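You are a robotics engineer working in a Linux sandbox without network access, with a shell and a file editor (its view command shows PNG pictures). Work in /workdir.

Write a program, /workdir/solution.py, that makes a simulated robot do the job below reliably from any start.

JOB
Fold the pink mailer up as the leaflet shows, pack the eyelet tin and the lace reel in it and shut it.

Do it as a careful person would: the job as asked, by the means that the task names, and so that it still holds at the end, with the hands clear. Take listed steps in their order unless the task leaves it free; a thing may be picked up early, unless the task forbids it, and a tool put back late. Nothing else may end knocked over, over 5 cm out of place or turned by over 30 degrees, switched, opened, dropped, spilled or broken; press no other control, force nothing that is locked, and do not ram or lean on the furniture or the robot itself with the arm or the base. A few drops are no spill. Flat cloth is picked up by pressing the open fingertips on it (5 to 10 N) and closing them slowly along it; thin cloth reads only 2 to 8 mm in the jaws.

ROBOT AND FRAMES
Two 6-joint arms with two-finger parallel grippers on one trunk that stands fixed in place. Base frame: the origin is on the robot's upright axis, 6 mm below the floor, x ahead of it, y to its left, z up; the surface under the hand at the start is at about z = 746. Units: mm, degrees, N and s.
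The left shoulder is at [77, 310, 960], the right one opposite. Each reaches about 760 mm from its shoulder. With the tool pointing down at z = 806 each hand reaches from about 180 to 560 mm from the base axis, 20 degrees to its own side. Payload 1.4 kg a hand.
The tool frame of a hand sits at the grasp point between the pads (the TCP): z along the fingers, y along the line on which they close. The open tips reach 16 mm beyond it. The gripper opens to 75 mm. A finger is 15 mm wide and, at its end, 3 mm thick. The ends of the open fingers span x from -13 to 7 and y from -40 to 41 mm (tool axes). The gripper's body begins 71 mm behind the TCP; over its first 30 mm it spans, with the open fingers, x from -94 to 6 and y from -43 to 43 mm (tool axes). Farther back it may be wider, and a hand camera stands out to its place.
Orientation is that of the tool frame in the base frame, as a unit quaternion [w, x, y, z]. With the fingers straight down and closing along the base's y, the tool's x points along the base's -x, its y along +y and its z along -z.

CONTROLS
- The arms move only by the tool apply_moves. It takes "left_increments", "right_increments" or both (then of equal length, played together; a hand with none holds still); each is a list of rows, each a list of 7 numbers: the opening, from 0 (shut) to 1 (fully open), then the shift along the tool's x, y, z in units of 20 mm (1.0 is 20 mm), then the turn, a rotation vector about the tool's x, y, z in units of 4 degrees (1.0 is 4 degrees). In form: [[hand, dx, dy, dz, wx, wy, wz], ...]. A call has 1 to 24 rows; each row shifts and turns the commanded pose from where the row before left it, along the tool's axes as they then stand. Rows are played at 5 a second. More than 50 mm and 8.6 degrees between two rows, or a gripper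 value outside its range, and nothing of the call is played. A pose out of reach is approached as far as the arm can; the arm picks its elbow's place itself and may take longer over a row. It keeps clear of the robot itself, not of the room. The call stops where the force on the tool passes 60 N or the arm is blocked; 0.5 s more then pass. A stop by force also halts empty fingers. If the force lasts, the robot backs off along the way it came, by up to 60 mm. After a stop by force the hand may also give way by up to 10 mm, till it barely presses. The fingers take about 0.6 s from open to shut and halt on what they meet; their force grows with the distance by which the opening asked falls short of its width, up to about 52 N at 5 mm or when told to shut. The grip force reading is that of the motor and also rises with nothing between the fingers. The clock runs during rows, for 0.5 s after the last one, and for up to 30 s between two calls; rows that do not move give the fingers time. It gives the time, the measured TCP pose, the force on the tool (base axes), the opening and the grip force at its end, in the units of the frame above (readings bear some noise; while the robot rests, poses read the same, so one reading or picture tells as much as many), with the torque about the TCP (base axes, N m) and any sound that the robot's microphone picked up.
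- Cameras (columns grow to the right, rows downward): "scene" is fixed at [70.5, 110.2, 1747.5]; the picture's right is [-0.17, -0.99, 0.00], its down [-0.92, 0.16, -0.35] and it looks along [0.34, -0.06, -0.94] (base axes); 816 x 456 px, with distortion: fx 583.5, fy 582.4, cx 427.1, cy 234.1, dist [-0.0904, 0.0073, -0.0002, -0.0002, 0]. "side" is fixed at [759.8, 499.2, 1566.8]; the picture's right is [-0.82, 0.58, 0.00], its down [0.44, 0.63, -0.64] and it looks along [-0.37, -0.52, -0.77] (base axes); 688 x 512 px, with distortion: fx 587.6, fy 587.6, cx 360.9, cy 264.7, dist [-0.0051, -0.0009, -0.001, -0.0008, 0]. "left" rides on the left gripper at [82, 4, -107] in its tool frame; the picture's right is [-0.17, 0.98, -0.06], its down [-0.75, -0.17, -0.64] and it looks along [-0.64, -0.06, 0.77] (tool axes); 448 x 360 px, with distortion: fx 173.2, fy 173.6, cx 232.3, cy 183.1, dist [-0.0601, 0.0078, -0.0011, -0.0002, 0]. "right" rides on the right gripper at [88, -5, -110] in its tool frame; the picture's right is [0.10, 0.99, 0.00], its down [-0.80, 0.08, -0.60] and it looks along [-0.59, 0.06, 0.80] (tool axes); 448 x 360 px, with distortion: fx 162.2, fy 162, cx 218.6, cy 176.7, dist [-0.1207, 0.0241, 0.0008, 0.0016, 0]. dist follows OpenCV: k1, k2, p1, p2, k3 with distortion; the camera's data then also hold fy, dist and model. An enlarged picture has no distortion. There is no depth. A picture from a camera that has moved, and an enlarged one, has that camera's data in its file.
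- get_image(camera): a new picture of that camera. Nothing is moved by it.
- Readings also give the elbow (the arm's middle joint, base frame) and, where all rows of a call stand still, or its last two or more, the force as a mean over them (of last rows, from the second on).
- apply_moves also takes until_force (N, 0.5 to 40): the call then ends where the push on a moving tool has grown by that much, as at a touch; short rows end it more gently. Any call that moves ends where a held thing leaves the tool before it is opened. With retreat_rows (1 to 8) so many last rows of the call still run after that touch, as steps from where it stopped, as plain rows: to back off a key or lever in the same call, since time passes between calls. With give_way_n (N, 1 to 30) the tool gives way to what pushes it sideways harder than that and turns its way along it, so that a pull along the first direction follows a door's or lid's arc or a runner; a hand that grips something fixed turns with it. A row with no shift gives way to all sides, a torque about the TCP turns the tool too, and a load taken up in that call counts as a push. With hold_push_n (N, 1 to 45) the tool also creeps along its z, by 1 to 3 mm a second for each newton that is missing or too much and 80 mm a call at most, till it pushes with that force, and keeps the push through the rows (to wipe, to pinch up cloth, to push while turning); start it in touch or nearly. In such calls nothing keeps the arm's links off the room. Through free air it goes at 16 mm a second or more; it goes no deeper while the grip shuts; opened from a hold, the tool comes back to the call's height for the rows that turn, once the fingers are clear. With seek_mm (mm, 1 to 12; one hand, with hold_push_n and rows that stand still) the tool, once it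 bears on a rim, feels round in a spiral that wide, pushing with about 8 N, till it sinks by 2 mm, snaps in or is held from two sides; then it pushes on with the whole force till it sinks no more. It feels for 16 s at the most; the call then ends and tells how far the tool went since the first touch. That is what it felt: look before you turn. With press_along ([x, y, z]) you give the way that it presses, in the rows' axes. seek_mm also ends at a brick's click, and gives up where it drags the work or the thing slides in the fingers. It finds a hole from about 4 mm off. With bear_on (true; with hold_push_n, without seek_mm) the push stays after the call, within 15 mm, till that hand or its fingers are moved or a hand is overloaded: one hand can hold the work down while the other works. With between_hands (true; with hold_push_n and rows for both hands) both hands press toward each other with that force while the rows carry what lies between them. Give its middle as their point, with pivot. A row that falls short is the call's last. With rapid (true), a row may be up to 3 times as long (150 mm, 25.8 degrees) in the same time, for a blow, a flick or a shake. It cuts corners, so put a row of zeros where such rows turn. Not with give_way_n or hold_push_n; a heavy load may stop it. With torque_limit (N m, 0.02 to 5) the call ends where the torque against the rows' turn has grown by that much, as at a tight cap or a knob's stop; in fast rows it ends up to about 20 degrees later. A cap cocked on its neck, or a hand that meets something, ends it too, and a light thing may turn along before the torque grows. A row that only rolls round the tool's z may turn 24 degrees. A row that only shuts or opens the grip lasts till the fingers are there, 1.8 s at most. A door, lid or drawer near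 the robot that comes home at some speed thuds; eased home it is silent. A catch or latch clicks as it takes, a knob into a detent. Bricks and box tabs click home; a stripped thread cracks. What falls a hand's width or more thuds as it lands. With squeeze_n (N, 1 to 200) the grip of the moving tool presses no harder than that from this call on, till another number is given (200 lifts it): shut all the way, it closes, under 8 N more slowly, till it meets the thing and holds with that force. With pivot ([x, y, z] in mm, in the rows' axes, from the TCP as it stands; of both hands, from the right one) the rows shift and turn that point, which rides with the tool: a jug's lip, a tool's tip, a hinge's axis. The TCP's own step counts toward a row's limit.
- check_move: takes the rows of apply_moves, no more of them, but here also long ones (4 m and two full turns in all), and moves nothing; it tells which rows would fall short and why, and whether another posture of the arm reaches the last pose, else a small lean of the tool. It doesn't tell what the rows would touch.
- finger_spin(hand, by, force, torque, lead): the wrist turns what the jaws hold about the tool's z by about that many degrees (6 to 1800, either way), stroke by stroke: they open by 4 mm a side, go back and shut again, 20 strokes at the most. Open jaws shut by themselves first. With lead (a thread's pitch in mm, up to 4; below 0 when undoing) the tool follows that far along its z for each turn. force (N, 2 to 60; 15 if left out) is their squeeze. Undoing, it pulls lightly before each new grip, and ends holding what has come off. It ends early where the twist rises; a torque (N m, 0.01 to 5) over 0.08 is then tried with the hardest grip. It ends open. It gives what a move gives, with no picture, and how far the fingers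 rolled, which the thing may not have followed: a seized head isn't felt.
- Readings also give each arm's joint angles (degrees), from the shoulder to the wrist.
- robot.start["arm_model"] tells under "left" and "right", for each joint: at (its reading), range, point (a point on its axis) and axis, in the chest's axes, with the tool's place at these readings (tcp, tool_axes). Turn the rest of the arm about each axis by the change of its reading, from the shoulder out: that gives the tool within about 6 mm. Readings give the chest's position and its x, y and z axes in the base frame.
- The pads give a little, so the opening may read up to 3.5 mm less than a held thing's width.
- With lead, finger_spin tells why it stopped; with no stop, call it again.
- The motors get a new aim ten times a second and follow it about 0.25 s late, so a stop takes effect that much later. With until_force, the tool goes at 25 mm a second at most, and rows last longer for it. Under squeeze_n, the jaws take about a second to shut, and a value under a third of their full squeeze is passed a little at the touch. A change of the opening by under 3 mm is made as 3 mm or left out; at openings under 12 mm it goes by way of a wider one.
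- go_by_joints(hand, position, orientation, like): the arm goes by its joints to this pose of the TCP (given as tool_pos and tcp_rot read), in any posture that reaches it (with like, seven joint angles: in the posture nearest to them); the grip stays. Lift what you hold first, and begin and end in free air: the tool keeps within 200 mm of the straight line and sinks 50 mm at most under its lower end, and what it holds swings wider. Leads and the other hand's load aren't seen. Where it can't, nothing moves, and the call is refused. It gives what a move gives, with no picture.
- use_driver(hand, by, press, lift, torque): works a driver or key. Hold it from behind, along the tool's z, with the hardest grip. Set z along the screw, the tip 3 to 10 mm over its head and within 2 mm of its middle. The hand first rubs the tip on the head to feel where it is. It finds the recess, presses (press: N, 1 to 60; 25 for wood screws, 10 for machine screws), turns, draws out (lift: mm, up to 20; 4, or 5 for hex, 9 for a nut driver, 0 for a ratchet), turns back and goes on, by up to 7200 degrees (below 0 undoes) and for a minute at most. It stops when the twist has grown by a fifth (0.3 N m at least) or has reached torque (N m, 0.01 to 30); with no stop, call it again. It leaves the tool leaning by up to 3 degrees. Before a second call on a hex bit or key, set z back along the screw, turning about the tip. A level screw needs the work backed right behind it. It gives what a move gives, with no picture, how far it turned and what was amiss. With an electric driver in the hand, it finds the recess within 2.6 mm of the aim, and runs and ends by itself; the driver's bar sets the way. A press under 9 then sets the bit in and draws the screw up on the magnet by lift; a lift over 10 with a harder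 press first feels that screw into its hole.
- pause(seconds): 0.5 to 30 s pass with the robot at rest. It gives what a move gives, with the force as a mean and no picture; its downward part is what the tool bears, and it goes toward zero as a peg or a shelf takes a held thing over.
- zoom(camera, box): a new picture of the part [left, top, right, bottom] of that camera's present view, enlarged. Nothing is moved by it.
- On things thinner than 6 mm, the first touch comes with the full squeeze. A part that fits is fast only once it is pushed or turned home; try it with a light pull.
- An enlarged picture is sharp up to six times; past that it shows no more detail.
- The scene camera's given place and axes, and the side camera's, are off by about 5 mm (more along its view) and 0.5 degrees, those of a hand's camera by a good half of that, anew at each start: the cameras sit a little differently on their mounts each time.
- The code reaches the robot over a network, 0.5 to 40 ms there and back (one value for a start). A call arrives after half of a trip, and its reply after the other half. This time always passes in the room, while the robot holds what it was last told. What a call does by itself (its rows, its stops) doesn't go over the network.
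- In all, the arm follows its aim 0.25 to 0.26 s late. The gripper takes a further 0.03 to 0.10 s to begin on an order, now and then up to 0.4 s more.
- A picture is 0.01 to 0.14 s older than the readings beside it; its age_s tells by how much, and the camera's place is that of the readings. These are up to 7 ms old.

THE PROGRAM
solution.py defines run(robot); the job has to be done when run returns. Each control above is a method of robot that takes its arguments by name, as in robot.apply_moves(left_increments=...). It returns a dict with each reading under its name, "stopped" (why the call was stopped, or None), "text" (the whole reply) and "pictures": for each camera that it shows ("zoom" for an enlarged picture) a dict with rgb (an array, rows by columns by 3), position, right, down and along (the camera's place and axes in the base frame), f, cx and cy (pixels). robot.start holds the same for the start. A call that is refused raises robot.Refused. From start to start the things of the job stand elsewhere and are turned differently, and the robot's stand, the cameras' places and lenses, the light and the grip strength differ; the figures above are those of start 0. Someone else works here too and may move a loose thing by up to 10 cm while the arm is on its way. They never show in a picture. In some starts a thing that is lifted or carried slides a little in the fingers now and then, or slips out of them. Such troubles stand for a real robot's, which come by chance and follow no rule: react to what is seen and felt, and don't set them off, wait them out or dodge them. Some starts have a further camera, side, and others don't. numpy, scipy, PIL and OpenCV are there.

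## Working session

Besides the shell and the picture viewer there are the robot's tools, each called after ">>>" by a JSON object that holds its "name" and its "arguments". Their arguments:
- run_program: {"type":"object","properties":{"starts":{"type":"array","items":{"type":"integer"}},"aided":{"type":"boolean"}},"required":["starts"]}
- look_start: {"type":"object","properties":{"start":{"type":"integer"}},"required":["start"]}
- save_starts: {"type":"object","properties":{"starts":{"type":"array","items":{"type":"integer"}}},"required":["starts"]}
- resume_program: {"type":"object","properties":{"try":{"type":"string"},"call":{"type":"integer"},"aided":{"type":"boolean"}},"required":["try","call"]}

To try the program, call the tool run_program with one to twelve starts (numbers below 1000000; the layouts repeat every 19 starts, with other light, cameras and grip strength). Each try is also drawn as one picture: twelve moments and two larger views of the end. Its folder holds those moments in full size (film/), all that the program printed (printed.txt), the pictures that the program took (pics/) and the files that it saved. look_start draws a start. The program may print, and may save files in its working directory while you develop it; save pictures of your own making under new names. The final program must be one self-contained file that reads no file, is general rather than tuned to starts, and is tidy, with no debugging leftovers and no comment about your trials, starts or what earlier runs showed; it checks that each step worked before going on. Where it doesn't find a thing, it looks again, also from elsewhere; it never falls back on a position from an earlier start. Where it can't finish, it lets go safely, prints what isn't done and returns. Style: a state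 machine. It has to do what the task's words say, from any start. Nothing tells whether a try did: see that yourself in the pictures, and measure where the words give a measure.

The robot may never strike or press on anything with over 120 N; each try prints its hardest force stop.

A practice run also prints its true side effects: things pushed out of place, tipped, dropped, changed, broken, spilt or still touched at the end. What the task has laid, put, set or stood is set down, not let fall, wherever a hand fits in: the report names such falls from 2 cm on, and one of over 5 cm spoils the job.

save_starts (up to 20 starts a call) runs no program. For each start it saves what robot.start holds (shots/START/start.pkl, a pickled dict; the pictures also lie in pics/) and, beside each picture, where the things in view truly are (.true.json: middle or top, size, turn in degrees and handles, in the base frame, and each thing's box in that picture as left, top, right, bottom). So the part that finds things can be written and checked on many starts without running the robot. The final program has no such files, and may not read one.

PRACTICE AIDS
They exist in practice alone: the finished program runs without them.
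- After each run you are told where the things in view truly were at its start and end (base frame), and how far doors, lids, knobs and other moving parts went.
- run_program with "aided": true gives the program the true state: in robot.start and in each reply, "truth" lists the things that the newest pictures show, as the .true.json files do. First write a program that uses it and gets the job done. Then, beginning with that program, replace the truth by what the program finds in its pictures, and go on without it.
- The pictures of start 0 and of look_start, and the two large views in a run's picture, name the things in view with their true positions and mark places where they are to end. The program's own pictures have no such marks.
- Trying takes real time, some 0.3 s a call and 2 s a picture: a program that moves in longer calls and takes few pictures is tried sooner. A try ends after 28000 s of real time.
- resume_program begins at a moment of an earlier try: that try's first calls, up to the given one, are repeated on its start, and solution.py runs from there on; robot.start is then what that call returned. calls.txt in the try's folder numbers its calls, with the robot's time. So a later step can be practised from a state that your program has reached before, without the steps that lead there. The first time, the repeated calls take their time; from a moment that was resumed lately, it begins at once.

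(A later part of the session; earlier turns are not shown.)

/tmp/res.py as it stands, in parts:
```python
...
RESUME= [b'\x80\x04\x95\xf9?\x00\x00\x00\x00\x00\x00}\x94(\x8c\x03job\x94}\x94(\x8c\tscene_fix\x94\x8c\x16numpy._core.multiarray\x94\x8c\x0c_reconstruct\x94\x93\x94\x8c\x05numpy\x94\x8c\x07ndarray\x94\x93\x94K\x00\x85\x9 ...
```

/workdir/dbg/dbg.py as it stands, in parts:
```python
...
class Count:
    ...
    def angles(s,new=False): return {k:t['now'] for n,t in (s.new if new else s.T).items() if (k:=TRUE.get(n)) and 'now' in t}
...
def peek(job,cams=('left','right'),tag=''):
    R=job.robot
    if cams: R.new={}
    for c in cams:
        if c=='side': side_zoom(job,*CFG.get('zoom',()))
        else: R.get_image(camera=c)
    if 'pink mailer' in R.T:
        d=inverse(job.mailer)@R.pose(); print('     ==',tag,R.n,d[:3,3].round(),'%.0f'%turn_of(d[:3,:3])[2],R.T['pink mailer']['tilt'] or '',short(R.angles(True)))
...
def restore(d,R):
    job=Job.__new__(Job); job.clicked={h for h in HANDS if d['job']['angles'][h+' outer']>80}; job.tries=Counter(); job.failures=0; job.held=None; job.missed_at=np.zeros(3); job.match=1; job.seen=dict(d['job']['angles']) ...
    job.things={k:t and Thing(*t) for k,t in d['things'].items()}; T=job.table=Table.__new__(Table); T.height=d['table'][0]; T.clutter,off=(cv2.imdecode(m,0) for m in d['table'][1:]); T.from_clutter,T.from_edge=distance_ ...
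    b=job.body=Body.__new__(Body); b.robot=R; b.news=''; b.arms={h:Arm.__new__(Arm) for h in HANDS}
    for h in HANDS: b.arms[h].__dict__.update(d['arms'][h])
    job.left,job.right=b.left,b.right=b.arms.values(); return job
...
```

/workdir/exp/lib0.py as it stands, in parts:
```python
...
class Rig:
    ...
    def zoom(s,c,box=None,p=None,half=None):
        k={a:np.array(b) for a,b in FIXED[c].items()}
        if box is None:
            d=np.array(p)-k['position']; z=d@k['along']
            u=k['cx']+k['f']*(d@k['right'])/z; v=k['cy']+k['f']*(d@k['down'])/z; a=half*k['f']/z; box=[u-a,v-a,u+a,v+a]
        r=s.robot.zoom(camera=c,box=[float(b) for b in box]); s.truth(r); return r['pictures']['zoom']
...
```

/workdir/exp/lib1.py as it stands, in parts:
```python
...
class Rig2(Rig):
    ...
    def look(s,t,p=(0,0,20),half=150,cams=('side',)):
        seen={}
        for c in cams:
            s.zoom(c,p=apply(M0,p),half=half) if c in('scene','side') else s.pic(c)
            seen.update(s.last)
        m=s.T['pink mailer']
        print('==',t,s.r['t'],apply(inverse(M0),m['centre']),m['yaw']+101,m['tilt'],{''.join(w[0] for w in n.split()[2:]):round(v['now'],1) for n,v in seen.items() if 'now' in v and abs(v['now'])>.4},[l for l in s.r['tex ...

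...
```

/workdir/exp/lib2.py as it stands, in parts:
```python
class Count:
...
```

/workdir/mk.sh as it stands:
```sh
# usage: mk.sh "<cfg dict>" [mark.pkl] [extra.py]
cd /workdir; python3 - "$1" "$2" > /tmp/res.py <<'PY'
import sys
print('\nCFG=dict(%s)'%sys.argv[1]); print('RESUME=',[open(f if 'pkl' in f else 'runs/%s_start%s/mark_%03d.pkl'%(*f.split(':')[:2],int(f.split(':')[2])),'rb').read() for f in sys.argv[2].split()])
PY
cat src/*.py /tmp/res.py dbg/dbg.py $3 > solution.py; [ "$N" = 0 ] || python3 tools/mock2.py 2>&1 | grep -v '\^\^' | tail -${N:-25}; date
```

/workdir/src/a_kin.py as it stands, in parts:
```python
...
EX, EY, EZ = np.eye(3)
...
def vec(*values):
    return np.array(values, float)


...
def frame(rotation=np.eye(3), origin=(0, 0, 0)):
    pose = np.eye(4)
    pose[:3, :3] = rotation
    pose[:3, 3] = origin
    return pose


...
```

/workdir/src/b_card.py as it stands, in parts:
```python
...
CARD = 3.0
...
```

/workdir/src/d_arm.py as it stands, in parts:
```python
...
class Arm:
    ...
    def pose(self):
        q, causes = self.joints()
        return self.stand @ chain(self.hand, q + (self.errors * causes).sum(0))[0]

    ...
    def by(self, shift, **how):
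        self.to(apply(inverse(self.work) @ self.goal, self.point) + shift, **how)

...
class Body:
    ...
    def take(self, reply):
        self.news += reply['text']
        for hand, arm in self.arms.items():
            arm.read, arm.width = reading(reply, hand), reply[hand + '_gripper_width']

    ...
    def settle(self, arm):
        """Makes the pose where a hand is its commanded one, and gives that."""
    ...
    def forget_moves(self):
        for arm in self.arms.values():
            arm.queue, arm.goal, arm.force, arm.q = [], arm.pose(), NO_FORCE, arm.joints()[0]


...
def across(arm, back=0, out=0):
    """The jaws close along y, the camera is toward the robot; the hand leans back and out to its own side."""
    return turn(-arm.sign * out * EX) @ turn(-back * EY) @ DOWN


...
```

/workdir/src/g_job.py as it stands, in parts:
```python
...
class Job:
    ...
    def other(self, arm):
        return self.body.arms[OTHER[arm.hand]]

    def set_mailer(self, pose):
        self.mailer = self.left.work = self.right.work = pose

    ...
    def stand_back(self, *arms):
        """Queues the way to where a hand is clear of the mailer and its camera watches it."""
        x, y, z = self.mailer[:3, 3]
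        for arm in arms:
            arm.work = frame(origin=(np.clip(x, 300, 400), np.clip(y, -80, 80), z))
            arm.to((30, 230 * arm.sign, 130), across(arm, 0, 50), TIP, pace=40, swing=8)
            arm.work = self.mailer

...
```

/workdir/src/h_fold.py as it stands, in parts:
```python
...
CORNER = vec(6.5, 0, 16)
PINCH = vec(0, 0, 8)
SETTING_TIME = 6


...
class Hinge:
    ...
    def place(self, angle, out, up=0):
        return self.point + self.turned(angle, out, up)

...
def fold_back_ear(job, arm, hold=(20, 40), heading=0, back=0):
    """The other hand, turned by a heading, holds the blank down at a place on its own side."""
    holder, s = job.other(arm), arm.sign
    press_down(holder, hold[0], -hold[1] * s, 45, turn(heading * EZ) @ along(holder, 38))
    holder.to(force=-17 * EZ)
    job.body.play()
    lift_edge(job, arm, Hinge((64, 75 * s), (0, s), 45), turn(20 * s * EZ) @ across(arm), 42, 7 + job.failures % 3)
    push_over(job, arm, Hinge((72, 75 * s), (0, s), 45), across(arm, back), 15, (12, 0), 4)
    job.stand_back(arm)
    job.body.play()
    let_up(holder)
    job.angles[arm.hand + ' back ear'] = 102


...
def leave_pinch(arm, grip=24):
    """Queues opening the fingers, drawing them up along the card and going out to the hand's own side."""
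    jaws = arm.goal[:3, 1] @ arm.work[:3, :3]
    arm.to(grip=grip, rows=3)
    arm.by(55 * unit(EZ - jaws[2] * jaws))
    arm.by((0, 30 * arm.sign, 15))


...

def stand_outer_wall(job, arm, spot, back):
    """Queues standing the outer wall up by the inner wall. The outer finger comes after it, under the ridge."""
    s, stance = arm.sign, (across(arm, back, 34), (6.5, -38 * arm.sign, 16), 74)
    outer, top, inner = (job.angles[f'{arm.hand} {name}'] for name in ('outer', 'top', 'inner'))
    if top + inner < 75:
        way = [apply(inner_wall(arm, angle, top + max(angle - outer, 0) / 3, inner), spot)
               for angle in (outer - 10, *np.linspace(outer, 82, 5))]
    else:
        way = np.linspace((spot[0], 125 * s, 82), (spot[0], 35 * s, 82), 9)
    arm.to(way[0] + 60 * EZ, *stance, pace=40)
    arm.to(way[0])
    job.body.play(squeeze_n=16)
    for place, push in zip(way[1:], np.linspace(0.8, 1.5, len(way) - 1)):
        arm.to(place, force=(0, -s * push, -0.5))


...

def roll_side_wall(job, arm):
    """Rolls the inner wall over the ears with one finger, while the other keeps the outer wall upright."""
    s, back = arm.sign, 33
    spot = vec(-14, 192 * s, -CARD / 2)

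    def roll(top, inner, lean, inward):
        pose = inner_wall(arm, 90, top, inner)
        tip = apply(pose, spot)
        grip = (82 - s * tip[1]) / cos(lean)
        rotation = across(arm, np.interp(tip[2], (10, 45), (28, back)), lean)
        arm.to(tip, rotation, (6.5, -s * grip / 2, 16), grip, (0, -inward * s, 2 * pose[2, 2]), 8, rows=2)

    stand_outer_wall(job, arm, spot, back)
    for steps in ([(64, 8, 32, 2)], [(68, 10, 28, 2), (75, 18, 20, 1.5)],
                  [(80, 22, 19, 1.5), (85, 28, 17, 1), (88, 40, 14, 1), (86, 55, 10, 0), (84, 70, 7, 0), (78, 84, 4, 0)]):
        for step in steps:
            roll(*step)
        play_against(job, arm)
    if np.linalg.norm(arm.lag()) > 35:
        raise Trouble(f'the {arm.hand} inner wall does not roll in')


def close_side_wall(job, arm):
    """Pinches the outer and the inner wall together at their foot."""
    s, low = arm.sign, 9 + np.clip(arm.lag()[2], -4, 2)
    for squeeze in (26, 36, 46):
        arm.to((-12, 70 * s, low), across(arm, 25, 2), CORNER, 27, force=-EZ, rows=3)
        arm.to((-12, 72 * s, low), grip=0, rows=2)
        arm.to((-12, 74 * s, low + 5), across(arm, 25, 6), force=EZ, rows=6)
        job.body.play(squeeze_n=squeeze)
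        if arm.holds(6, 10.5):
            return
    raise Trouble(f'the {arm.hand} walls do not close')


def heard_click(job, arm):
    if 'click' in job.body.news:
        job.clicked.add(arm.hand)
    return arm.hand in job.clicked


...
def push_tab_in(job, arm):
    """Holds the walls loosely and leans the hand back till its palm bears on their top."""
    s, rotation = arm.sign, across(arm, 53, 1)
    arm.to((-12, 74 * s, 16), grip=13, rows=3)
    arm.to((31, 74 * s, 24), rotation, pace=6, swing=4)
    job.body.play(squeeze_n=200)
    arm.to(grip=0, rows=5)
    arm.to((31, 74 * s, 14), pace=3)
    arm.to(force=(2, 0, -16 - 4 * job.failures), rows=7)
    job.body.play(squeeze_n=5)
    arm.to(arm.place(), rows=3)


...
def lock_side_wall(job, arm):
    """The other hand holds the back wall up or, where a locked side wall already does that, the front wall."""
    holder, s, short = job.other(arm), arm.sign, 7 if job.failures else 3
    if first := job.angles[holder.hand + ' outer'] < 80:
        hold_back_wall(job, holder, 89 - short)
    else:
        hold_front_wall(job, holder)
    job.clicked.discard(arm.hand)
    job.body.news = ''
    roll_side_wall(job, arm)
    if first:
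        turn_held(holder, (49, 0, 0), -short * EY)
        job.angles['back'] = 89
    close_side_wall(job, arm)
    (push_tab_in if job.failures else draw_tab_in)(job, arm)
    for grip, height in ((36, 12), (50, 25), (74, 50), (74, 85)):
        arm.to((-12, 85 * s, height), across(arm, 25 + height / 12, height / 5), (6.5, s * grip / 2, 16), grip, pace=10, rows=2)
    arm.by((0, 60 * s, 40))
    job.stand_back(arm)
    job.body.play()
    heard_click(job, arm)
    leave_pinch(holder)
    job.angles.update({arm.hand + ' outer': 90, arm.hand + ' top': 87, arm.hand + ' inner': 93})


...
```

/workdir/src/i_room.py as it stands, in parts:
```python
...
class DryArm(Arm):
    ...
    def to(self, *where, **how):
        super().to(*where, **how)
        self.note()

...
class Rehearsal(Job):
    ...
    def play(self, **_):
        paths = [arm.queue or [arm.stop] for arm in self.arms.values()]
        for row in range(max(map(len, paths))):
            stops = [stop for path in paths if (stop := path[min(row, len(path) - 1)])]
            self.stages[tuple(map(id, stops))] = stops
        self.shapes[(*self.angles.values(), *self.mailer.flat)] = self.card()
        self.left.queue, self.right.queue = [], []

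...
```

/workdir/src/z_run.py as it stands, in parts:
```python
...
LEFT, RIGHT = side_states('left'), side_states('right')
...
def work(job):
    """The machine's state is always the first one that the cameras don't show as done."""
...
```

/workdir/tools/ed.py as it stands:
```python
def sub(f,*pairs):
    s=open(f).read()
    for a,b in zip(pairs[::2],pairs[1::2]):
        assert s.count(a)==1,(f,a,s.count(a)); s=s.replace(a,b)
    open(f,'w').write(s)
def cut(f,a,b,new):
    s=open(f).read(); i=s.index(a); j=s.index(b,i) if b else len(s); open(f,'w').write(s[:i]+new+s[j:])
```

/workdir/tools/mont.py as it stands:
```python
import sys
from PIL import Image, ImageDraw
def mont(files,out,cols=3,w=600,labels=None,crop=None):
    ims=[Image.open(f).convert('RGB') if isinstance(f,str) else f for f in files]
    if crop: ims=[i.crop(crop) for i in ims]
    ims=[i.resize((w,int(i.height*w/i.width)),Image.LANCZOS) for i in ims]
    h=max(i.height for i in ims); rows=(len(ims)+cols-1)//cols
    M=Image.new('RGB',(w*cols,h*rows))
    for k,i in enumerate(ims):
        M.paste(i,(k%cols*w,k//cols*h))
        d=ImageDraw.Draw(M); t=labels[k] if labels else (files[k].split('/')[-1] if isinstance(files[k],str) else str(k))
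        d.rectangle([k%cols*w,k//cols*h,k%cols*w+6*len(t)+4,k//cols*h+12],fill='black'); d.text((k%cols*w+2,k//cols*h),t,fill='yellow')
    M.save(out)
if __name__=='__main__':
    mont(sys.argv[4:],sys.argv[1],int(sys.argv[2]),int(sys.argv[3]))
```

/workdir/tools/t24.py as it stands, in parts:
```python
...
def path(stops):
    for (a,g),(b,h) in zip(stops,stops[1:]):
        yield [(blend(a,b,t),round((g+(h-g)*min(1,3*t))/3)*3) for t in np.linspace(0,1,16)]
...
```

>>> {"name": "resume_program", "arguments": {"try": "150_start302", "call": 355, "aided": true}}

```text
start 302: the program ran to its end; ended at 813 s after 20 calls; force stops 0; side effects: mailer right back ear is still touched; mailer left side is still touched; mailer left inner is still touched; mailer front is still touched; picture: runs/153_start302/film.png
truly, at the start (base frame, mm): pink mailer middle [390.0, 85.0, 742.0], turned -95.0 degrees; eyelet tin middle [589.0, 230.0, 749.0], turned 172.0 degrees; pink mailer inside top [394.0, 85.0, 743.0], turned -95.0 degrees; lace reel middle [491.0, -199.0, 750.0], turned -46.0 degrees; pink mailer right front ear middle [304.0, -4.0, 742.0], turned to -0.0 degrees (shut 90.0, open 0.0); pink mailer left front ear middle [321.0, 188.0, 742.0], turned to -0.0 degrees (shut 90.0, open 0.0); pink mailer left wall top middle [403.0, 227.0, 742.0], turned to -0.0 degrees (shut 90.0, open 0.0); pink mailer left outer wall middle [400.0, 194.0, 742.0], turned to -0.0 degrees (shut 90.0, open 0.0); pink mailer right wall top middle [378.0, -57.0, 742.0], turned to -0.0 degrees (shut 90.0, open 0.0); pink mailer right inner wall middle [375.0, -90.0, 742.0], turned to -0.0 degrees (shut 90.0, open 0.0); pink mailer left inner wall middle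 [406.0, 260.0, 742.0], turned to -0.0 degrees (shut 90.0, open 0.0); pink mailer right outer wall middle [381.0, -24.0, 742.0], turned to -0.0 degrees (shut 90.0, open 0.0); pink mailer front wall middle [312.0, 92.0, 742.0], turned to 0.0 degrees (shut 90.0, open 0.0); book page middle [374.0, 368.0, 754.0], turned -81.0 degrees; pink mailer left back ear middle [477.0, 174.0, 742.0], turned to 0.0 degrees (shut 90.0, open 0.0); pink mailer right back ear middle [460.0, -18.0, 742.0], turned to 0.0 degrees (shut 90.0, open 0.0)
truly, at the end (base frame, mm): pink mailer middle [434.0, -46.0, 745.0], turned -97.0 degrees; eyelet tin middle [589.0, 230.0, 749.0], turned 172.0 degrees; pink mailer inside top [438.0, -46.0, 747.0], turned -97.0 degrees; lace reel middle [515.0, -286.0, 750.0], turned -75.0 degrees; pink mailer left outer wall middle [443.0, 33.0, 773.0], turned to 90.4 degrees (shut 90.0, open 0.0); pink mailer left inner wall middle [442.0, 27.0, 777.0], turned to 116.4 degrees (shut 90.0, open 0.0); pink mailer right back ear middle [455.0, -129.0, 779.0], turned to 70.9 degrees (shut 90.0, open 0.0); pink mailer left back ear middle [473.0, 26.0, 774.0], turned to 90.0 degrees (shut 90.0, open 0.0); pink mailer left wall top middle [442.0, 31.0, 805.0], turned to 63.4 degrees (shut 90.0, open 0.0); pink mailer right outer wall middle [421.0, -154.0, 750.0], turned to 0.7 degrees (shut 90.0, open 0.0); pink mailer right front ear middle [391.0, -110.0, 780.0], turned to 101.8 degrees (shut 90.0, open 0.0); pink mailer right wall top middle [417.0, -187.0, 751.0], turned to 0.9 degrees (shut 90.0, open 0.0); pink mailer right lid wing middle [481.0, -137.0, 857.0], turned to 0.4 degrees (shut 90.0, open 0.0); pink mailer front wall middle [379.0, -38.0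, 774.0], turned to 78.0 degrees (shut 90.0, open 0.0); pink mailer back wall middle [485.0, -51.0, 777.0], turned to 84.9 degrees (shut 90.0, open 0.0); pink mailer right inner wall middle [414.0, -220.0, 754.0], turned to 1.0 degrees (shut 90.0, open 0.0)
truly, parts that move: pink mailer right front ear turns from 90 (shut) to 0 (open) degrees: -0 at the start, -0 to 101.8 on the way, 101.8 at the end; pink mailer left front ear turns from 90 (shut) to 0 (open) degrees: -0 at the start, -0 to -0 on the way, -0 at the end; pink mailer left wall top turns from 90 (shut) to 0 (open) degrees: -0 at the start, -0 to 65 on the way, 63.4 at the end; pink mailer left outer wall turns from 90 (shut) to 0 (open) degrees: -0 at the start, -0 to 90.4 on the way, 90.4 at the end; pink mailer right wall top turns from 90 (shut) to 0 (open) degrees: -0 at the start, -0 to 0.9 on the way, 0.9 at the end; pink mailer right inner wall turns from 90 (shut) to 0 (open) degrees: -0 at the start, -0 to 1 on the way, 1 at the end; pink mailer left inner wall turns from 90 (shut) to 0 (open) degrees: -0 at the start, -0 to 118.9 on the way, 116.4 at the end; pink mailer right outer wall turns from 90 (shut) to 0 (open) degrees: -0 at the start, -0 to 0.7 on the way, 0.7 at the end
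```

```bash
cd /workdir && cp v/solution_150.py solution.py; cat runs/153_start302/log.txt | cut -c1-250
```

```text
     ==  296 [-6.  9.  1.] -8 1 front=77 back=84 lbe=90 lo=90 lt=62 li=118 rfe=102 rbe=72
run l -12,74,20 off -3,-1,-3 F 0.0,0.0,0.0 w14 |     ==  300 [-5.  1.  3.] 4 2 front=77 back=82 lbe=90 lo=90 lt=59 li=116 rfe=102 rbe=76
     ==  301 [-5.  1.  3.] 4 2 front=77 back=82 lbe=90 lo=90 lt=59 li=116 rfe=102 rbe=76
close_si l -12,74,16 off 1,5,-3 F 0.0,0.0,1.0 w9 |     ==  303 [-2.  6.  3.] 1 3 front=78 back=82 lbe=90 lo=90 lt=62 li=117 rfe=102 rbe=75
push_tab l 31,74,24 off -6,4,-4 F 0.0,0.0,0.0 w13 |     ==  305 [16.  4.  5.] -7 5 front=78 back=80 lbe=90 lo=90 lt=60 li=119 rfe=102 rbe=70
push_tab l 31,74,14 off -4,-4,6 F 0.0,0.0,0.0 w10 |     ==  307 [20. -4.  6.] -6 6 front=78 back=81 lbe=90 lo=90 lt=61 li=119 rfe=102 rbe=72
push_tab l -39,75,66 off -2,-1,4 F 2.0,0.0,-12.0 w10 |     ==  309 [20. -4.  6.] -7 5 front=78 back=81 lbe=90 lo=90 lt=62 li=117 rfe=102 rbe=72
tip [28.8 72.2 18.7]
push_tab l -39,75,66 off -2,-1,-3 F 2.0,0.0,-20.0 w12 |     ==  311 [17. -6.  4.] -8 2 front=78 back=85 lbe=90 lo=90 lt=64 li=115 rfe=102 rbe=71
tip [29.5 72.5 11.6]
push_tab l -39,75,66 off -4,2,-7 F 2.0,0.0,-28.0 w13 |     ==  313 [17. -7.  3.] -8 2 front=78 back=85 lbe=90 lo=90 lt=65 li=115 rfe=102 rbe=71
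tip [26.6 76.   6.6]
run l -43,77,59 off 3,-6,5 F 0.0,0.0,0.0 w13 |     ==  315 [17. -7.  3.] -8 2 front=78 back=85 lbe=90 lo=90 lt=63 li=116 rfe=102 rbe=71
```

```bash
cd /workdir; cp -r src v/src150; python3 - <<'E'
exec(open('tools/ed.py').read())
sub('src/h_fold.py',
"PINCH = vec(0, 0, 8)\n","PINCH = vec(0, 0, 8)\nPALM = vec(7, 0, -71)\n",
'''def roll_side_wall(job, arm):
    """Rolls the inner wall over the ears with one finger, while the other keeps the outer wall upright."""
    s, back = arm.sign, 33
    spot = vec(-14, 192 * s, -CARD / 2)
''','''def roll_side_wall(job, arm, stance):
    """Rolls the inner wall over the ears with one finger, while the other keeps the outer wall upright."""
    s = arm.sign
    spot = vec(stance.x - 2, 192 * s, -CARD / 2)
''',
"np.interp(tip[2], (10, 45), (28, back))","np.interp(tip[2], (10, 45), (stance.low + 3, stance.high))",
"    stand_outer_wall(job, arm, spot, back)\n","    stand_outer_wall(job, arm, spot, stance.high)\n",
'''def close_side_wall(job, arm):''','''def close_side_wall(job, arm, stance):''',
'''        arm.to((-12, 70 * s, low), across(arm, 25, 2), CORNER, 27, force=-EZ, rows=3)
        arm.to((-12, 72 * s, low), grip=0, rows=2)
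        arm.to((-12, 74 * s, low + 5), across(arm, 25, 6), force=EZ, rows=6)
''','''        arm.to((stance.x, 70 * s, low), across(arm, stance.low, 2), CORNER, 27, force=-EZ, rows=3)
        arm.to((stance.x, 72 * s, low), grip=0, rows=2)
        arm.to((stance.x, 74 * s, low + 5), across(arm, stance.low, 6), force=EZ, rows=6)
''',
'''    """Holds the walls loosely and leans the hand back till its palm bears on their top."""
    s, rotation = arm.sign, across(arm, 53, 1)
    arm.to((-12, 74 * s, 16), grip=13, rows=3)
    arm.to((31, 74 * s, 24), rotation, pace=6, swing=4)
    job.body.play(squeeze_n=200)
    arm.to(grip=0, rows=5)
    arm.to((31, 74 * s, 14), pace=3)
    arm.to(force=(2, 0, -16 - 4 * job.failures), rows=7)
    job.body.play(squeeze_n=5)
    arm.to(arm.place(), rows=3)
''','''    """Holds the walls loosely and presses on their top with the palm, till the inner wall's tab clicks into its slot."""
    arm.to((-40, 75 * arm.sign, 65), across(arm, 52, 1), PALM, rows=3)
    for force in (14, 21, 28):
        arm.to(force=-force * EZ, rows=5)
        job.body.play(squeeze_n=5)
        if heard_click(job, arm):
            break
    arm.to(arm.place(), rows=3)


# Where along a side wall the fingertips work, how far the hand leans back over the wall and at its foot,
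# and how it seats the tab.
Stance = namedtuple('Stance', 'x high low seat')
UPRIGHT, RECLINED = Stance(-12, 33, 25, draw_tab_in), Stance(28, 50, 46, push_tab_in)
''',
'''    holder, s, short = job.other(arm), arm.sign, 7 if job.failures else 3
''','''    holder, s = job.other(arm), arm.sign
    stance, short = (RECLINED, 7) if job.failures else (UPRIGHT, 3)
''',
"    roll_side_wall(job, arm)\n","    roll_side_wall(job, arm, stance)\n",
'''    close_side_wall(job, arm)
    (push_tab_in if job.failures else draw_tab_in)(job, arm)
''','''    close_side_wall(job, arm, stance)
    stance.seat(job, arm)
''')
E
sed -n 1,175p src/i_room.py; cat tools/env.py
```

```text
# ---------------------------------------------------------------- making room for a step

HOME = vec(390, -30)
AMPLE = 10
LEAST_ELBOW = 46
RAISED = 14
THING_RADIUS = {'lace reel': 27, 'eyelet tin': 38}
ON_TABLE = vec((-40, 60, 0), (-40, -60, 0), (40, 78, 0), (40, -78, 0))


class DryArm(Arm):
    """An arm that only notes where its moves end, or all their rows."""

    def __init__(self, arm, all_rows):
        vars(self).update(vars(arm), queue=[], stop=None, all_rows=all_rows)

    def pose(self):
        return self.goal

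    def holds(self, least, most):
        return True

    def add(self, goal, force, _):
        self.goal, self.force = goal, force
        self.queue.append(self.stop)
        if self.all_rows:
            self.note()

    def to(self, *where, **how):
        super().to(*where, **how)
        self.note()

    def note(self):
        self.stop = self.queue[-1] = (self, self.goal, self.point, self.grip, self.force, self.work)


class Rehearsal(Job):
    """A step that is gone through without moving, to tell by how many millimetres it clears its limits."""

    def __init__(self, job, *acts, avoid=()):
        vars(self).update(vars(job), body=self, angles=dict(job.angles), things=dict(job.things),
                          clicked=set(job.clicked), news='click')
        self.arms = {hand: DryArm(arm, len(avoid) > 0) for hand, arm in job.body.arms.items()}
        self.left, self.right = self.arms.values()
        self.avoid, self.stages, self.shapes = avoid, {}, {}
        for act in acts:
            act(self)
            self.stand_back(self.left, self.right)
            self.play()
        self.stages, self.shapes = list(self.stages.values()), np.unique(np.vstack(list(self.shapes.values())).round(), axis=0)

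    def play(self, **_):
        paths = [arm.queue or [arm.stop] for arm in self.arms.values()]
        for row in range(max(map(len, paths))):
            stops = [stop for path in paths if (stop := path[min(row, len(path) - 1)])]
            self.stages[tuple(map(id, stops))] = stops
        self.shapes[(*self.angles.values(), *self.mailer.flat)] = self.card()
        self.left.queue, self.right.queue = [], []

    def stand_back(self, *arms):
        for arm in arms:
            arm.stop = None
            arm.queue.append(None)

    def pause(self, *_):
        pass

    def glance(self, _):
        """The mailer comes a little nearer as its back wall is turned up."""
        self.set_mailer(self.mailer @ frame(origin=-8 * EX))

    def stage_margin(self, stops, motion):
        margins, real, commanded = [AMPLE], [], []
        for arm, goal, point, grip, force, work in stops:
            q, room = arm.joints_at(motion @ goal)
            read = arm.read_joints(q)[0]
            middles, radii = arm.balls(q)
            real.append((middles, radii))
            commanded.append(arm_balls(arm.hand, read + arm.yielding(read, point, force), grip))
            fingers, others = np.split(self.table.gaps(middles) - radii, [FINGER_BALLS])
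            margins += [2 * room + 4, q[2] - LEAST_ELBOW, fingers.min() + 12, others.min() + 2,
                        chest_gap(commanded[-1]) - CHEST_ROOM - 4]
            if len(self.avoid):
                margins.append((cdist(middles, apply(work, self.avoid)).min(1) - radii).min() - 8)
        return min(margins + [arm_gap(*real) + 4, arm_gap(*commanded) + 7] if len(stops) == 2 else margins)

    def arm_margin(self, margin, floor, motion=np.eye(4)):
        """The least of a margin and those of the arms; the reckoning ends as soon as it is under the floor."""
        for index, stops in enumerate(list(self.stages)):
            if margin <= floor:
                break
            if (less := self.stage_margin(stops, motion)) < margin:
                margin = less
                self.stages.insert(0, self.stages.pop(index))
        return margin

    def margin(self, floor=-np.inf, motion=np.eye(4)):
        """The margin of card and arms, with the mailer moved. Only card that stays flat may lie under the chest."""
        card = apply(motion, self.shapes)
        swing = np.where(card[:, 2] > self.table.height + RAISED, 35, -100)
        return self.arm_margin(min(self.table.gaps(card).min() + 3, chest_gap((card, swing)),
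                                   self.table.inset(apply(motion @ self.mailer, ON_TABLE)).min()), floor, motion)

    def low_points(self):
        """Points where card or a hand comes as low as the things' tops."""
        hands = [apply(goal, HAND_BALLS[:, :3]) + HAND_BALLS[:, 3:] * unit((x, y, -1))
                 for stops in self.stages for _, goal, *_ in stops for x in (-1, 1) for y in (-1, 1)]
        points = np.vstack([self.shapes, *hands])
        return points[points[:, 2] < self.table.height + THING_HEIGHT + 6]


def choose(options, cost, margin):
    """The option whose margin, less its cost, is greatest, and that margin."""
    best = (-np.inf, None, -np.inf)
    for option in sorted(options, key=cost):
        floor = best[0] + cost(option)
        if floor >= AMPLE:
            break
        if (value := min(margin(option, floor), AMPLE)) > floor:
            best = (value - cost(option), option, value)
    return best[1:]


def raised_card(job):
    card = job.card()
    return card[card[:, 2] > job.table.height + RAISED]


def way_to(job, spot):
    """The poses through which the mailer best slides to a spot, turning all along, late or early, and their margin."""
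    def poses(powers):
        for share in np.arange(1, 7) / 6:
            shifted, turned = (blend(job.mailer, spot, share ** power, middle) for power in powers)
            yield frame(origin=apply(shifted, middle) - apply(turned, middle)) @ turned

    def margin(powers, _):
        return min(job.table.gaps(apply(pose @ back, card)).min() for pose in poses(powers)) - now + 5

    card, back, middle = job.card(), inverse(job.mailer), vec(60, 0, 0)
    now = min(job.table.gaps(card).min(), -2)
    best, value = choose(((1, 1), (1, 3), (3, 1)), max, margin)
    return list(poses(best)), value


def best_spot(job, step_margin):
    """The mailer's pose that suits a step best of those that it can be slid to, and its margin."""
    def margin(spot, floor):
        value = step_margin(floor, spot @ back)
        return min(value, way_to(job, spot)[1] + 10) if value > floor else value

    back = inverse(job.mailer)
    spots = [frame(turn(yaw * EZ), (x, y, job.mailer[2, 3]))
             for x in range(260, 441, 10) for y in range(-210, 151, 20) for yaw in range(-35, 36, 5)]
    return choose(spots, lambda spot: np.linalg.norm(spot[:2, 3] - HOME) / 25 + 8 * abs(spot[1, 0]), margin)


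def pull_blank(job, spot):
    """Draws the flat blank nearer, with the fingertips on the table behind its side walls."""
    arms = job.left, job.right
    for arm in arms:
        arm.to((64, 170 * arm.sign, 90), across(arm, 30), CORNER, 0, pace=40)
        arm.to((64, 170 * arm.sign, 8))
    job.body.play()
    for arm in arms:
        arm.to((62, 170 * arm.sign, -2), force=-EZ, pace=3)
        arm.to((45, 170 * arm.sign, -3), force=(-3, 0, -6), pace=4)
    for pose in way_to(job, spot)[0][1::2]:
        job.set_mailer(pose)
        for arm in arms:
            arm.to((45, 170 * arm.sign, -3), force=(-3, 0, -6), pace=7)
        job.body.play()
    for arm in arms:
        arm.to(arm.place() + 8 * EX, rows=2)
import glob,pickle,json,sys,time
for _f in sorted(glob.glob('/workdir/src/*.py')): exec(compile(open(_f).read(),_f,'exec'))
sys.path.insert(0,'/workdir/tools')
from mont import mont
from PIL import Image
np.set_printoptions(precision=1,suppress=True,linewidth=200)
def shot(k):
    s=pickle.load(open(f'/workdir/shots/{k}/start.pkl','rb')); th={}
    for f in glob.glob(f'/workdir/shots/{k}/pics/*.true.json'): th.update({t['name']:t for t in json.load(open(f))['things']})
    return s,th
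def show(ims,cols=4,w=400,labels=None): mont([Image.fromarray(np.clip(i,0,255).astype('u1')) for i in ims],'/workdir/v/m.png',cols,w,labels)
import hand as H, itertools
class _A:
    def __init__(s,h): s.hand=h; s.sign=SIGN[h]
LA,RA=_A('left'),_A('right')
def P(p,R,pt=(0,0,16)): return frame(R,vec(*p)-R@vec(*pt))
def pair(l,r,at=(392,0,0)):
    M=frame(turn(at[2]*EZ),(at[0],at[1],742)); (ql,ml),(qr,mr)=joints_for('left',M@l),joints_for('right',M@r); bl,br=arm_balls('left',ql),arm_balls('right',qr)
    return dict(arms=round(arm_gap(bl,br)),room=(round(ml),round(mr)),chest=round(min(chest_gap(bl),chest_gap(br))))
```

```bash
cd /workdir && cat > x/t302.py <<'E'
def run(robot):
    global JOB
    R=Count(robot); T0=dict(R.T)
    job=restore(pickle.loads(RESUME[0]),R); JOB=job; R.T.update(T0); job.failures=2; b=job.body
    b.take(dict(robot.start,text=''))
    def locate(): peek(job,('side',)); job.set_mailer(frame(R.pose()[:3,:3],(*R.pose()[:2,3],job.mailer[2,3])))
    locate()
    for a in b.arms.values():
        a.aim=a.read; a.commanded=b.settle(a); a.point=CORNER if a.hand=='left' else PINCH; a.grip=0
    b.forget_moves(); arm=job.left; s=1
    for grip, height in ((36, 12), (50, 25), (74, 50), (74, 85)):
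        arm.to((-12, 85 * s, height), across(arm, 25 + height / 12, height / 5), (6.5, s * grip / 2, 16), grip, pace=10, rows=2)
    arm.by((0, 60 * s, 40)); job.stand_back(arm); b.play(); leave_pinch(job.right)
    job.angles.update({'left top':38,'left inner':62}); job.look(LEFT['inner wall'].moves)
    job.tries['lock the left inner wall']=1; job.tries['lock the right inner wall']=1
    try: work(job)
    except Stop: pass
E
N=0 sh mk.sh "trace=('lock the',),cams=('side',),once=('lock the left',)" "151:302:295" x/t302.py
```

```text
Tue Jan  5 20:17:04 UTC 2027
```

>>> {"name": "resume_program", "arguments": {"try": "150_start302", "call": 355, "aided": true}}

```text
start 302: the program ran to its end; ended at 877 s after 53 calls; force stops 0; side effects: none; picture: runs/154_start302/film.png
truly, at the start (base frame, mm): pink mailer middle [390.0, 85.0, 742.0], turned -95.0 degrees; eyelet tin middle [589.0, 230.0, 749.0], turned 172.0 degrees; pink mailer inside top [394.0, 85.0, 743.0], turned -95.0 degrees; lace reel middle [491.0, -199.0, 750.0], turned -46.0 degrees; pink mailer right front ear middle [304.0, -4.0, 742.0], turned to -0.0 degrees (shut 90.0, open 0.0); pink mailer left front ear middle [321.0, 188.0, 742.0], turned to -0.0 degrees (shut 90.0, open 0.0); pink mailer left wall top middle [403.0, 227.0, 742.0], turned to -0.0 degrees (shut 90.0, open 0.0); pink mailer left outer wall middle [400.0, 194.0, 742.0], turned to -0.0 degrees (shut 90.0, open 0.0); pink mailer right wall top middle [378.0, -57.0, 742.0], turned to -0.0 degrees (shut 90.0, open 0.0); pink mailer right inner wall middle [375.0, -90.0, 742.0], turned to -0.0 degrees (shut 90.0, open 0.0); pink mailer left inner wall middle [406.0, 260.0, 742.0], turned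 to -0.0 degrees (shut 90.0, open 0.0); pink mailer right outer wall middle [381.0, -24.0, 742.0], turned to -0.0 degrees (shut 90.0, open 0.0); pink mailer front wall middle [312.0, 92.0, 742.0], turned to 0.0 degrees (shut 90.0, open 0.0); book page middle [374.0, 368.0, 754.0], turned -81.0 degrees; pink mailer left back ear middle [477.0, 174.0, 742.0], turned to 0.0 degrees (shut 90.0, open 0.0); pink mailer right back ear middle [460.0, -18.0, 742.0], turned to 0.0 degrees (shut 90.0, open 0.0)
truly, at the end (base frame, mm): pink mailer middle [391.0, -35.0, 742.0], turned -83.0 degrees; eyelet tin middle [589.0, 230.0, 749.0], turned 172.0 degrees; pink mailer inside top [395.0, -34.0, 743.0], turned -83.0 degrees; lace reel middle [515.0, -286.0, 750.0], turned -75.0 degrees; pink mailer right inner wall middle [412.0, -209.0, 744.0], turned to 0.9 degrees (shut 90.0, open 0.0); pink mailer right wall top middle [408.0, -177.0, 742.0], turned to 0.8 degrees (shut 90.0, open 0.0); pink mailer left wall top middle [377.0, 80.0, 794.0], turned to 35.1 degrees (shut 90.0, open 0.0); pink mailer left lid wing middle [503.0, 68.0, 820.0], turned to -1.4 degrees (shut 90.0, open 0.0); pink mailer right outer wall middle [404.0, -143.0, 742.0], turned to 0.4 degrees (shut 90.0, open 0.0); pink mailer left inner wall middle [380.0, 53.0, 808.0], turned to 71.4 degrees (shut 90.0, open 0.0); pink mailer right back ear middle [453.0, -105.0, 778.0], turned to 83.4 degrees (shut 90.0, open 0.0); pink mailer right lid wing middle [524.0, -109.0, 821.0], turned to 0.4 degrees (shut 90.0, open 0.0); yellow baby t-shirt middle [426.0, -413.0, 762.0], its own corners (two of the hem, then the upper outer ends) [[361.0, -489.0, 742.0], [412.0, -477.0, 762.0], [515.0, -497.0,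 743.0], [393.0, -319.0, 741.0]], the middle of its top edge [511.0, -447.0, 749.0], 26% lying open; pink mailer right front ear middle [363.0, -109.0, 775.0], turned to 101.8 degrees (shut 90.0, open 0.0); book page middle [374.0, 368.0, 754.0], turned -81.0 degrees; pink mailer left outer wall middle [379.0, 62.0, 766.0], turned to 52.4 degrees (shut 90.0, open 0.0)
truly, parts that move: pink mailer right front ear turns from 90 (shut) to 0 (open) degrees: -0 at the start, -0 to 101.8 on the way, 101.8 at the end; pink mailer left front ear turns from 90 (shut) to 0 (open) degrees: -0 at the start, -0 to 89.9 on the way, 89.9 at the end; pink mailer left wall top turns from 90 (shut) to 0 (open) degrees: -0 at the start, -0 to 61.5 on the way, 35.1 at the end; pink mailer left outer wall turns from 90 (shut) to 0 (open) degrees: -0 at the start, -0 to 90.4 on the way, 52.4 at the end; pink mailer right wall top turns from 90 (shut) to 0 (open) degrees: -0 at the start, -0 to 0.9 on the way, 0.8 at the end; pink mailer right inner wall turns from 90 (shut) to 0 (open) degrees: -0 at the start, -0 to 1 on the way, 0.9 at the end; pink mailer left inner wall turns from 90 (shut) to 0 (open) degrees: -0 at the start, -0 to 120.7 on the way, 71.4 at the end; pink mailer right outer wall turns from 90 (shut) to 0 (open) degrees: -0 at the start, -0 to 1.1 on the way, 0.4 at the end
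```

```bash
cd /workdir && cp v/solution_150.py solution.py; cat runs/154_start302/log.txt | cut -c1-250
```

```text
     ==  296 [-6.  9.  1.] -8 1 front=77 back=84 lbe=90 lo=90 lt=62 li=118 rfe=102 rbe=72
  see 304 (405,-53,4) back=46 lo=51 lt=34 li=76 TRUE rbe=82
  thing 304 reel 0.92 [ 520. -310.] -1 err [  1. -15.]
  thing 304  tin 0.77 [595. 222.] 173
  choose best_spot (420,-30,0) m=10 0s
MARK 304 shift the mailer t=805
  choose shift_mailer ('right', None) m=10 0s
  see 313 (428,-31,-1) front=76 TRUE lfe=87
MARK 313 lock the left inner wall t=830
take_bac r 56,-71,48 off -2,3,-0 F 0.0,0.0,0.0 w30 |     ==  315 [0. 0. 0.] 1  front=76 back=44 lbe=90 lt=35 rfe=102 rbe=83
pinch r 56,-75,48 off -0,2,0 F 0.0,0.0,0.0 w2 |     ==  317 [1. 2. 0.] 1  front=76 back=44 lbe=90 lt=35 rfe=102 rbe=90
swing_ba r 21,-75,40 off -4,-1,-3 F -0.8,0.0,-0.6 w2 |     ==  319 [-3. -2.  0.] 2  front=75 back=87 lfe=87 lbe=90 lt=35 rfe=102 rbe=91
hold_bac r 22,-83,40 off -4,1,-3 F -0.8,0.0,-0.6 w2 |     ==  321 [-6.  0.  0.] 3  front=75 back=88 lbe=90 lt=35 rfe=102 rbe=76
  see 324 (423,-30,2) back=89 TRUE rbe=76
stand_ou l 26,125,82 off -1,1,0 F 0.0,0.0,0.0 w74 | r 28,-85,42 off -4,2,-3 F -0.8,0.0,-0.6 w2 |     ==  326 [-1.  1.  0.] 0  back=81 lbe=90 lo=52 lt=35 li=70 rfe=102 rbe=76
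play_aga l 26,29,80 off -4,3,-6 F 0.0,-2.0,-1.9 w63 | r 28,-85,42 off -5,5,-2 F -0.8,2.0,-0.6 w2 |     ==  328 [-4.  1.  0.] 2  back=81 lfe=87 lbe=90 lo=83 lt=35 li=70 rfe=102 rbe=78
play_aga l 26,26,62 off -3,2,-5 F 0.0,-1.5,-2.0 w60 | r 28,-85,42 off -4,3,-2 F -0.8,1.5,-0.6 w2 |     ==  330 [-4. -0.  0.] 2  back=81 lfe=88 lbe=90 lo=84 lt=37 li=72 rfe=102 rbe=78
play_aga l 26,56,19 off -1,-1,-1 F 0.0,0.0,-0.6 w24 | r 28,-85,42 off -5,2,-3 F -0.8,0.0,-0.6 w2 |     ==  332 [-2. -0.  0.] 1  back=80 lfe=89 lbe=90 lo=89 lt=56 li=106 rfe=102 rbe=77
close_si l 28,74,15 off -2,3,-3 F 0.0,0.0,1.0 w9 | r 23,-85,39 off -5,5,-3 F -0.8,0.0,-0.6 w2 |     ==  334 [-1.  4.  1.] 1 1 back=88 lfe=90 lbe=90 lo=90 lt=59 li=120 rfe=102 rbe=76
push_tab l -40,75,65 off 2,4,5 F 0.0,0.0,-14.0 w9 |     ==  336 [6. 2. 4.] 2 5 back=85 lfe=90 lbe=90 lo=90 lt=59 li=121 rfe=102 rbe=77
push_tab l -40,75,65 off 1,6,2 F 0.0,0.0,-21.0 w9 |     ==  338 [6. 2. 5.] 2 5 back=85 lfe=90 lbe=90 lo=90 lt=59 li=121 rfe=102 rbe=77
push_tab l -40,75,65 off -2,9,-2 F 0.0,0.0,-28.0 w9 |     ==  340 [7. 2. 5.] 2 6 back=85 lfe=90 lbe=90 lo=90 lt=59 li=120 rfe=102 rbe=78
lock_sid l 14,230,130 off -2,2,1 F 0.0,0.0,0.0 w74 |     ==  343 [-7. -2.  2.] 7 2 front=75 back=87 lbe=90 lt=35 rfe=102 rbe=82
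  see 348 (395,-44,6) back=46 lo=52 lt=28 li=83
MARK 348 end t=876
```

```bash
cd /workdir && python3 - <<'E'
import sys,glob; sys.path.insert(0,'tools')
from mont import *
F=sorted(glob.glob('runs/154_start302/pics/*zoom.png'))[-9:-3]
mont([Image.open(f).convert('RGB') for f in F],'v/m.png',3,480,[f[-12:] for f in F])
E
ls runs/154_start302/film; sed -n '/^HAND_BALLS/,/^def /p' src/a_kin.py; cat tools/hand.py | head -30
```

```text
00_790s.png
01_790s.png
02_790s.png
03_838s.png
04_838s.png
05_838s.png
06_838s.png
07_838s.png
08_838s.png
09_877s.png
10_877s.png
11_877s.png
HAND_BALLS = np.array(2 * [(0, 0, 10, 7), (-10, 0, -10, 17), (-22, 0, -35, 28)]
                      + [(-44, 0, -112, 30), (-44, 0, -140, 30), (85, 0, -115, 21), (50, 0, -125, 12), (15, 0, -125, 12)]
                      + [(x, y, -72, 26) for x in (-14, -72) for y in (-21, 21)], float)
FINGER_BALLS = 6
JAW_SIDES = np.array([-1] * 3 + [1] * 3 + [0] * 5 + [-1, 1] * 2)


def arm_balls(hand, q, grip=0):
import sys; sys.path.insert(0,'/workdir/src')
from a_kin import *
exec(open('/workdir/src/b_card.py').read())
def hand_points(w,step=5,wrist=True):
    P=[]
    for z in np.r_[np.arange(16,-64,-step),-64]:
        x0=np.interp(-z,[-16,-5,34,46,53],[-5,-13,-50,-70,-93]); t=np.interp(-z,[-16,10,53],[3,6.5,24])
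        for x in np.linspace(x0,6.5,int((6.5-x0)/step)+2):
            for s in (1,-1): P+=[(x,s*w/2,z),(x,s*(w/2+t),z)] if x>-52 else [(x,s*min(w/2+8,41),z)]
    for z in (-64,-88):
        for x in np.linspace(-94,7,int(100/step/2)+1):
            for y in np.linspace(-41,41,int(80/step/2)+1): P.append((x,y,z))
    for z in np.arange(-88,-190,-step*2):
        for a in np.arange(0,6.28,.4): P.append((-44+29*np.cos(a),29*np.sin(a),z))
    for d in np.ndindex(2,2,2): P.append(vec(85,0,-115)+(np.array(d)*2-1)*14)
    for t in np.linspace(0,1,8):
        for y in (-12,12): P.append((1-t)*vec(-15,y,-125)+t*vec(75,y,-130))
    return np.array(P,float)
def poly_dist(P,O):
    """distance of points to a slab"""
    a=O[:,:2]; b=np.roll(a,-1,0); p=P[:,None,:2]; t=np.clip(((p-a)*(b-a)).sum(-1)/((b-a)**2).sum(-1),0,1)
    d=np.linalg.norm(p-a-t[...,None]*(b-a),axis=-1).min(1)
    with np.errstate(all='ignore'): ins=(((a[:,1]>p[...,1])!=(b[:,1]>p[...,1]))&(p[...,0]<(b[:,0]-a[:,0])*(p[...,1]-a[:,1])/(b[:,1]-a[:,1])+a[:,0])).sum(1)%2==1
    return np.hypot(d*~ins,P[:,2])-1.5
_hp={}
def gaps(pose,w,angles,skip=(),tip=8,lim=12):
    if w not in _hp: _hp[w]=hand_points(w,4)
    L=_hp[w]; P=apply(pose,L); o={}; pp=panel_poses(angles)
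    for n,(par,_,_,O) in PANELS.items():
        k=L[:,2]<(-30 if n in skip else tip); d=poly_dist(apply(inverse(pp[n]),P[k]),O); 
```

View /workdir/v/m.png

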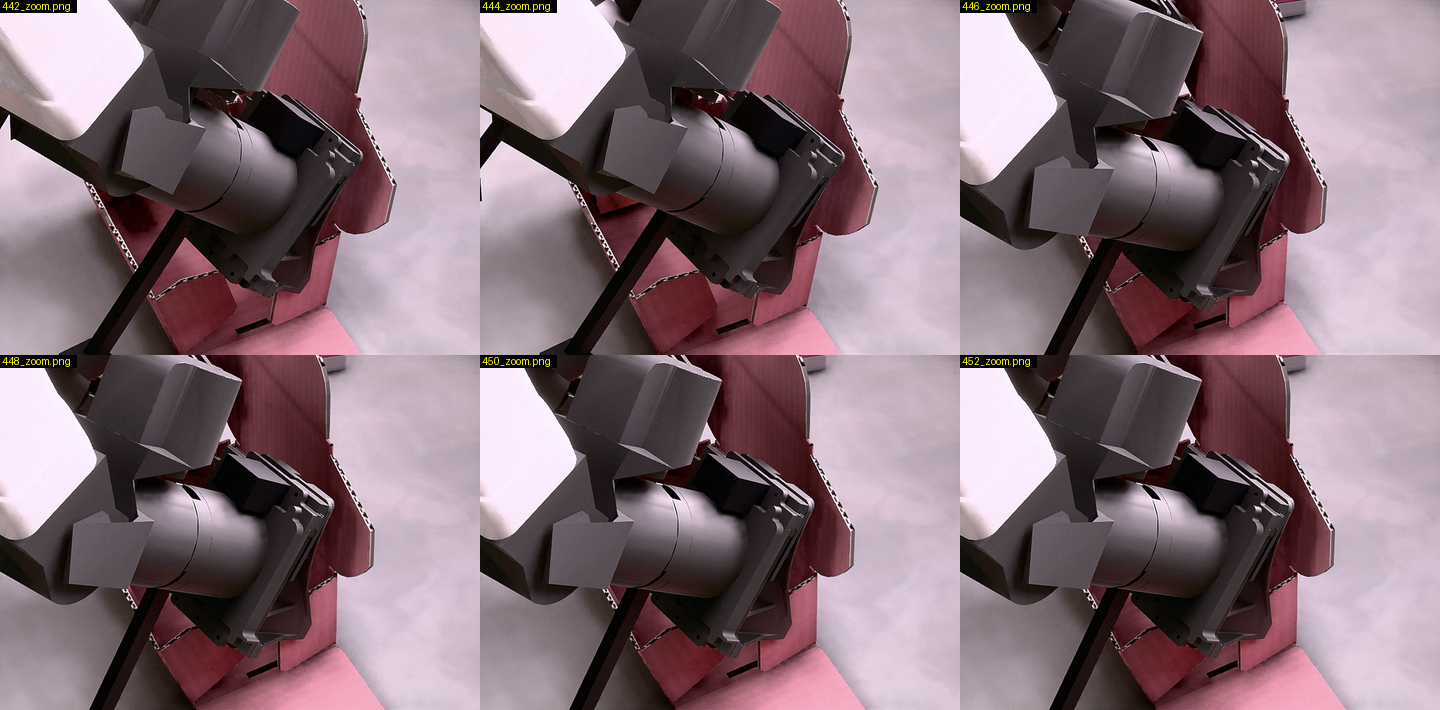

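```bash
cd /workdir && python3 - <<'E'
exec(open('tools/ed.py').read())
sub('src/h_fold.py',
'''    arm.to((-40, 75 * arm.sign, 65), across(arm, 52, 1), PALM, rows=3)
    for force in (14, 21, 28):
        arm.to(force=-force * EZ, rows=5)
        job.body.play(squeeze_n=5)
''','''    for force in (18, 28):
        arm.to(grip=13, rows=3)
        arm.to((-37, 74 * arm.sign, 64), across(arm, 49, 1), PALM, rows=3)
        arm.to(force=-force * EZ, rows=4)
        job.body.play()
        arm.to(grip=0, force=-force * EZ, rows=6)
        job.body.play(squeeze_n=force / 3)
''')
E
N=0 sh mk.sh "trace=('lock the',),cams=('side',),once=('lock the left',)" "151:302:295" x/t302.py
```

```text
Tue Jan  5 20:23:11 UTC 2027
```

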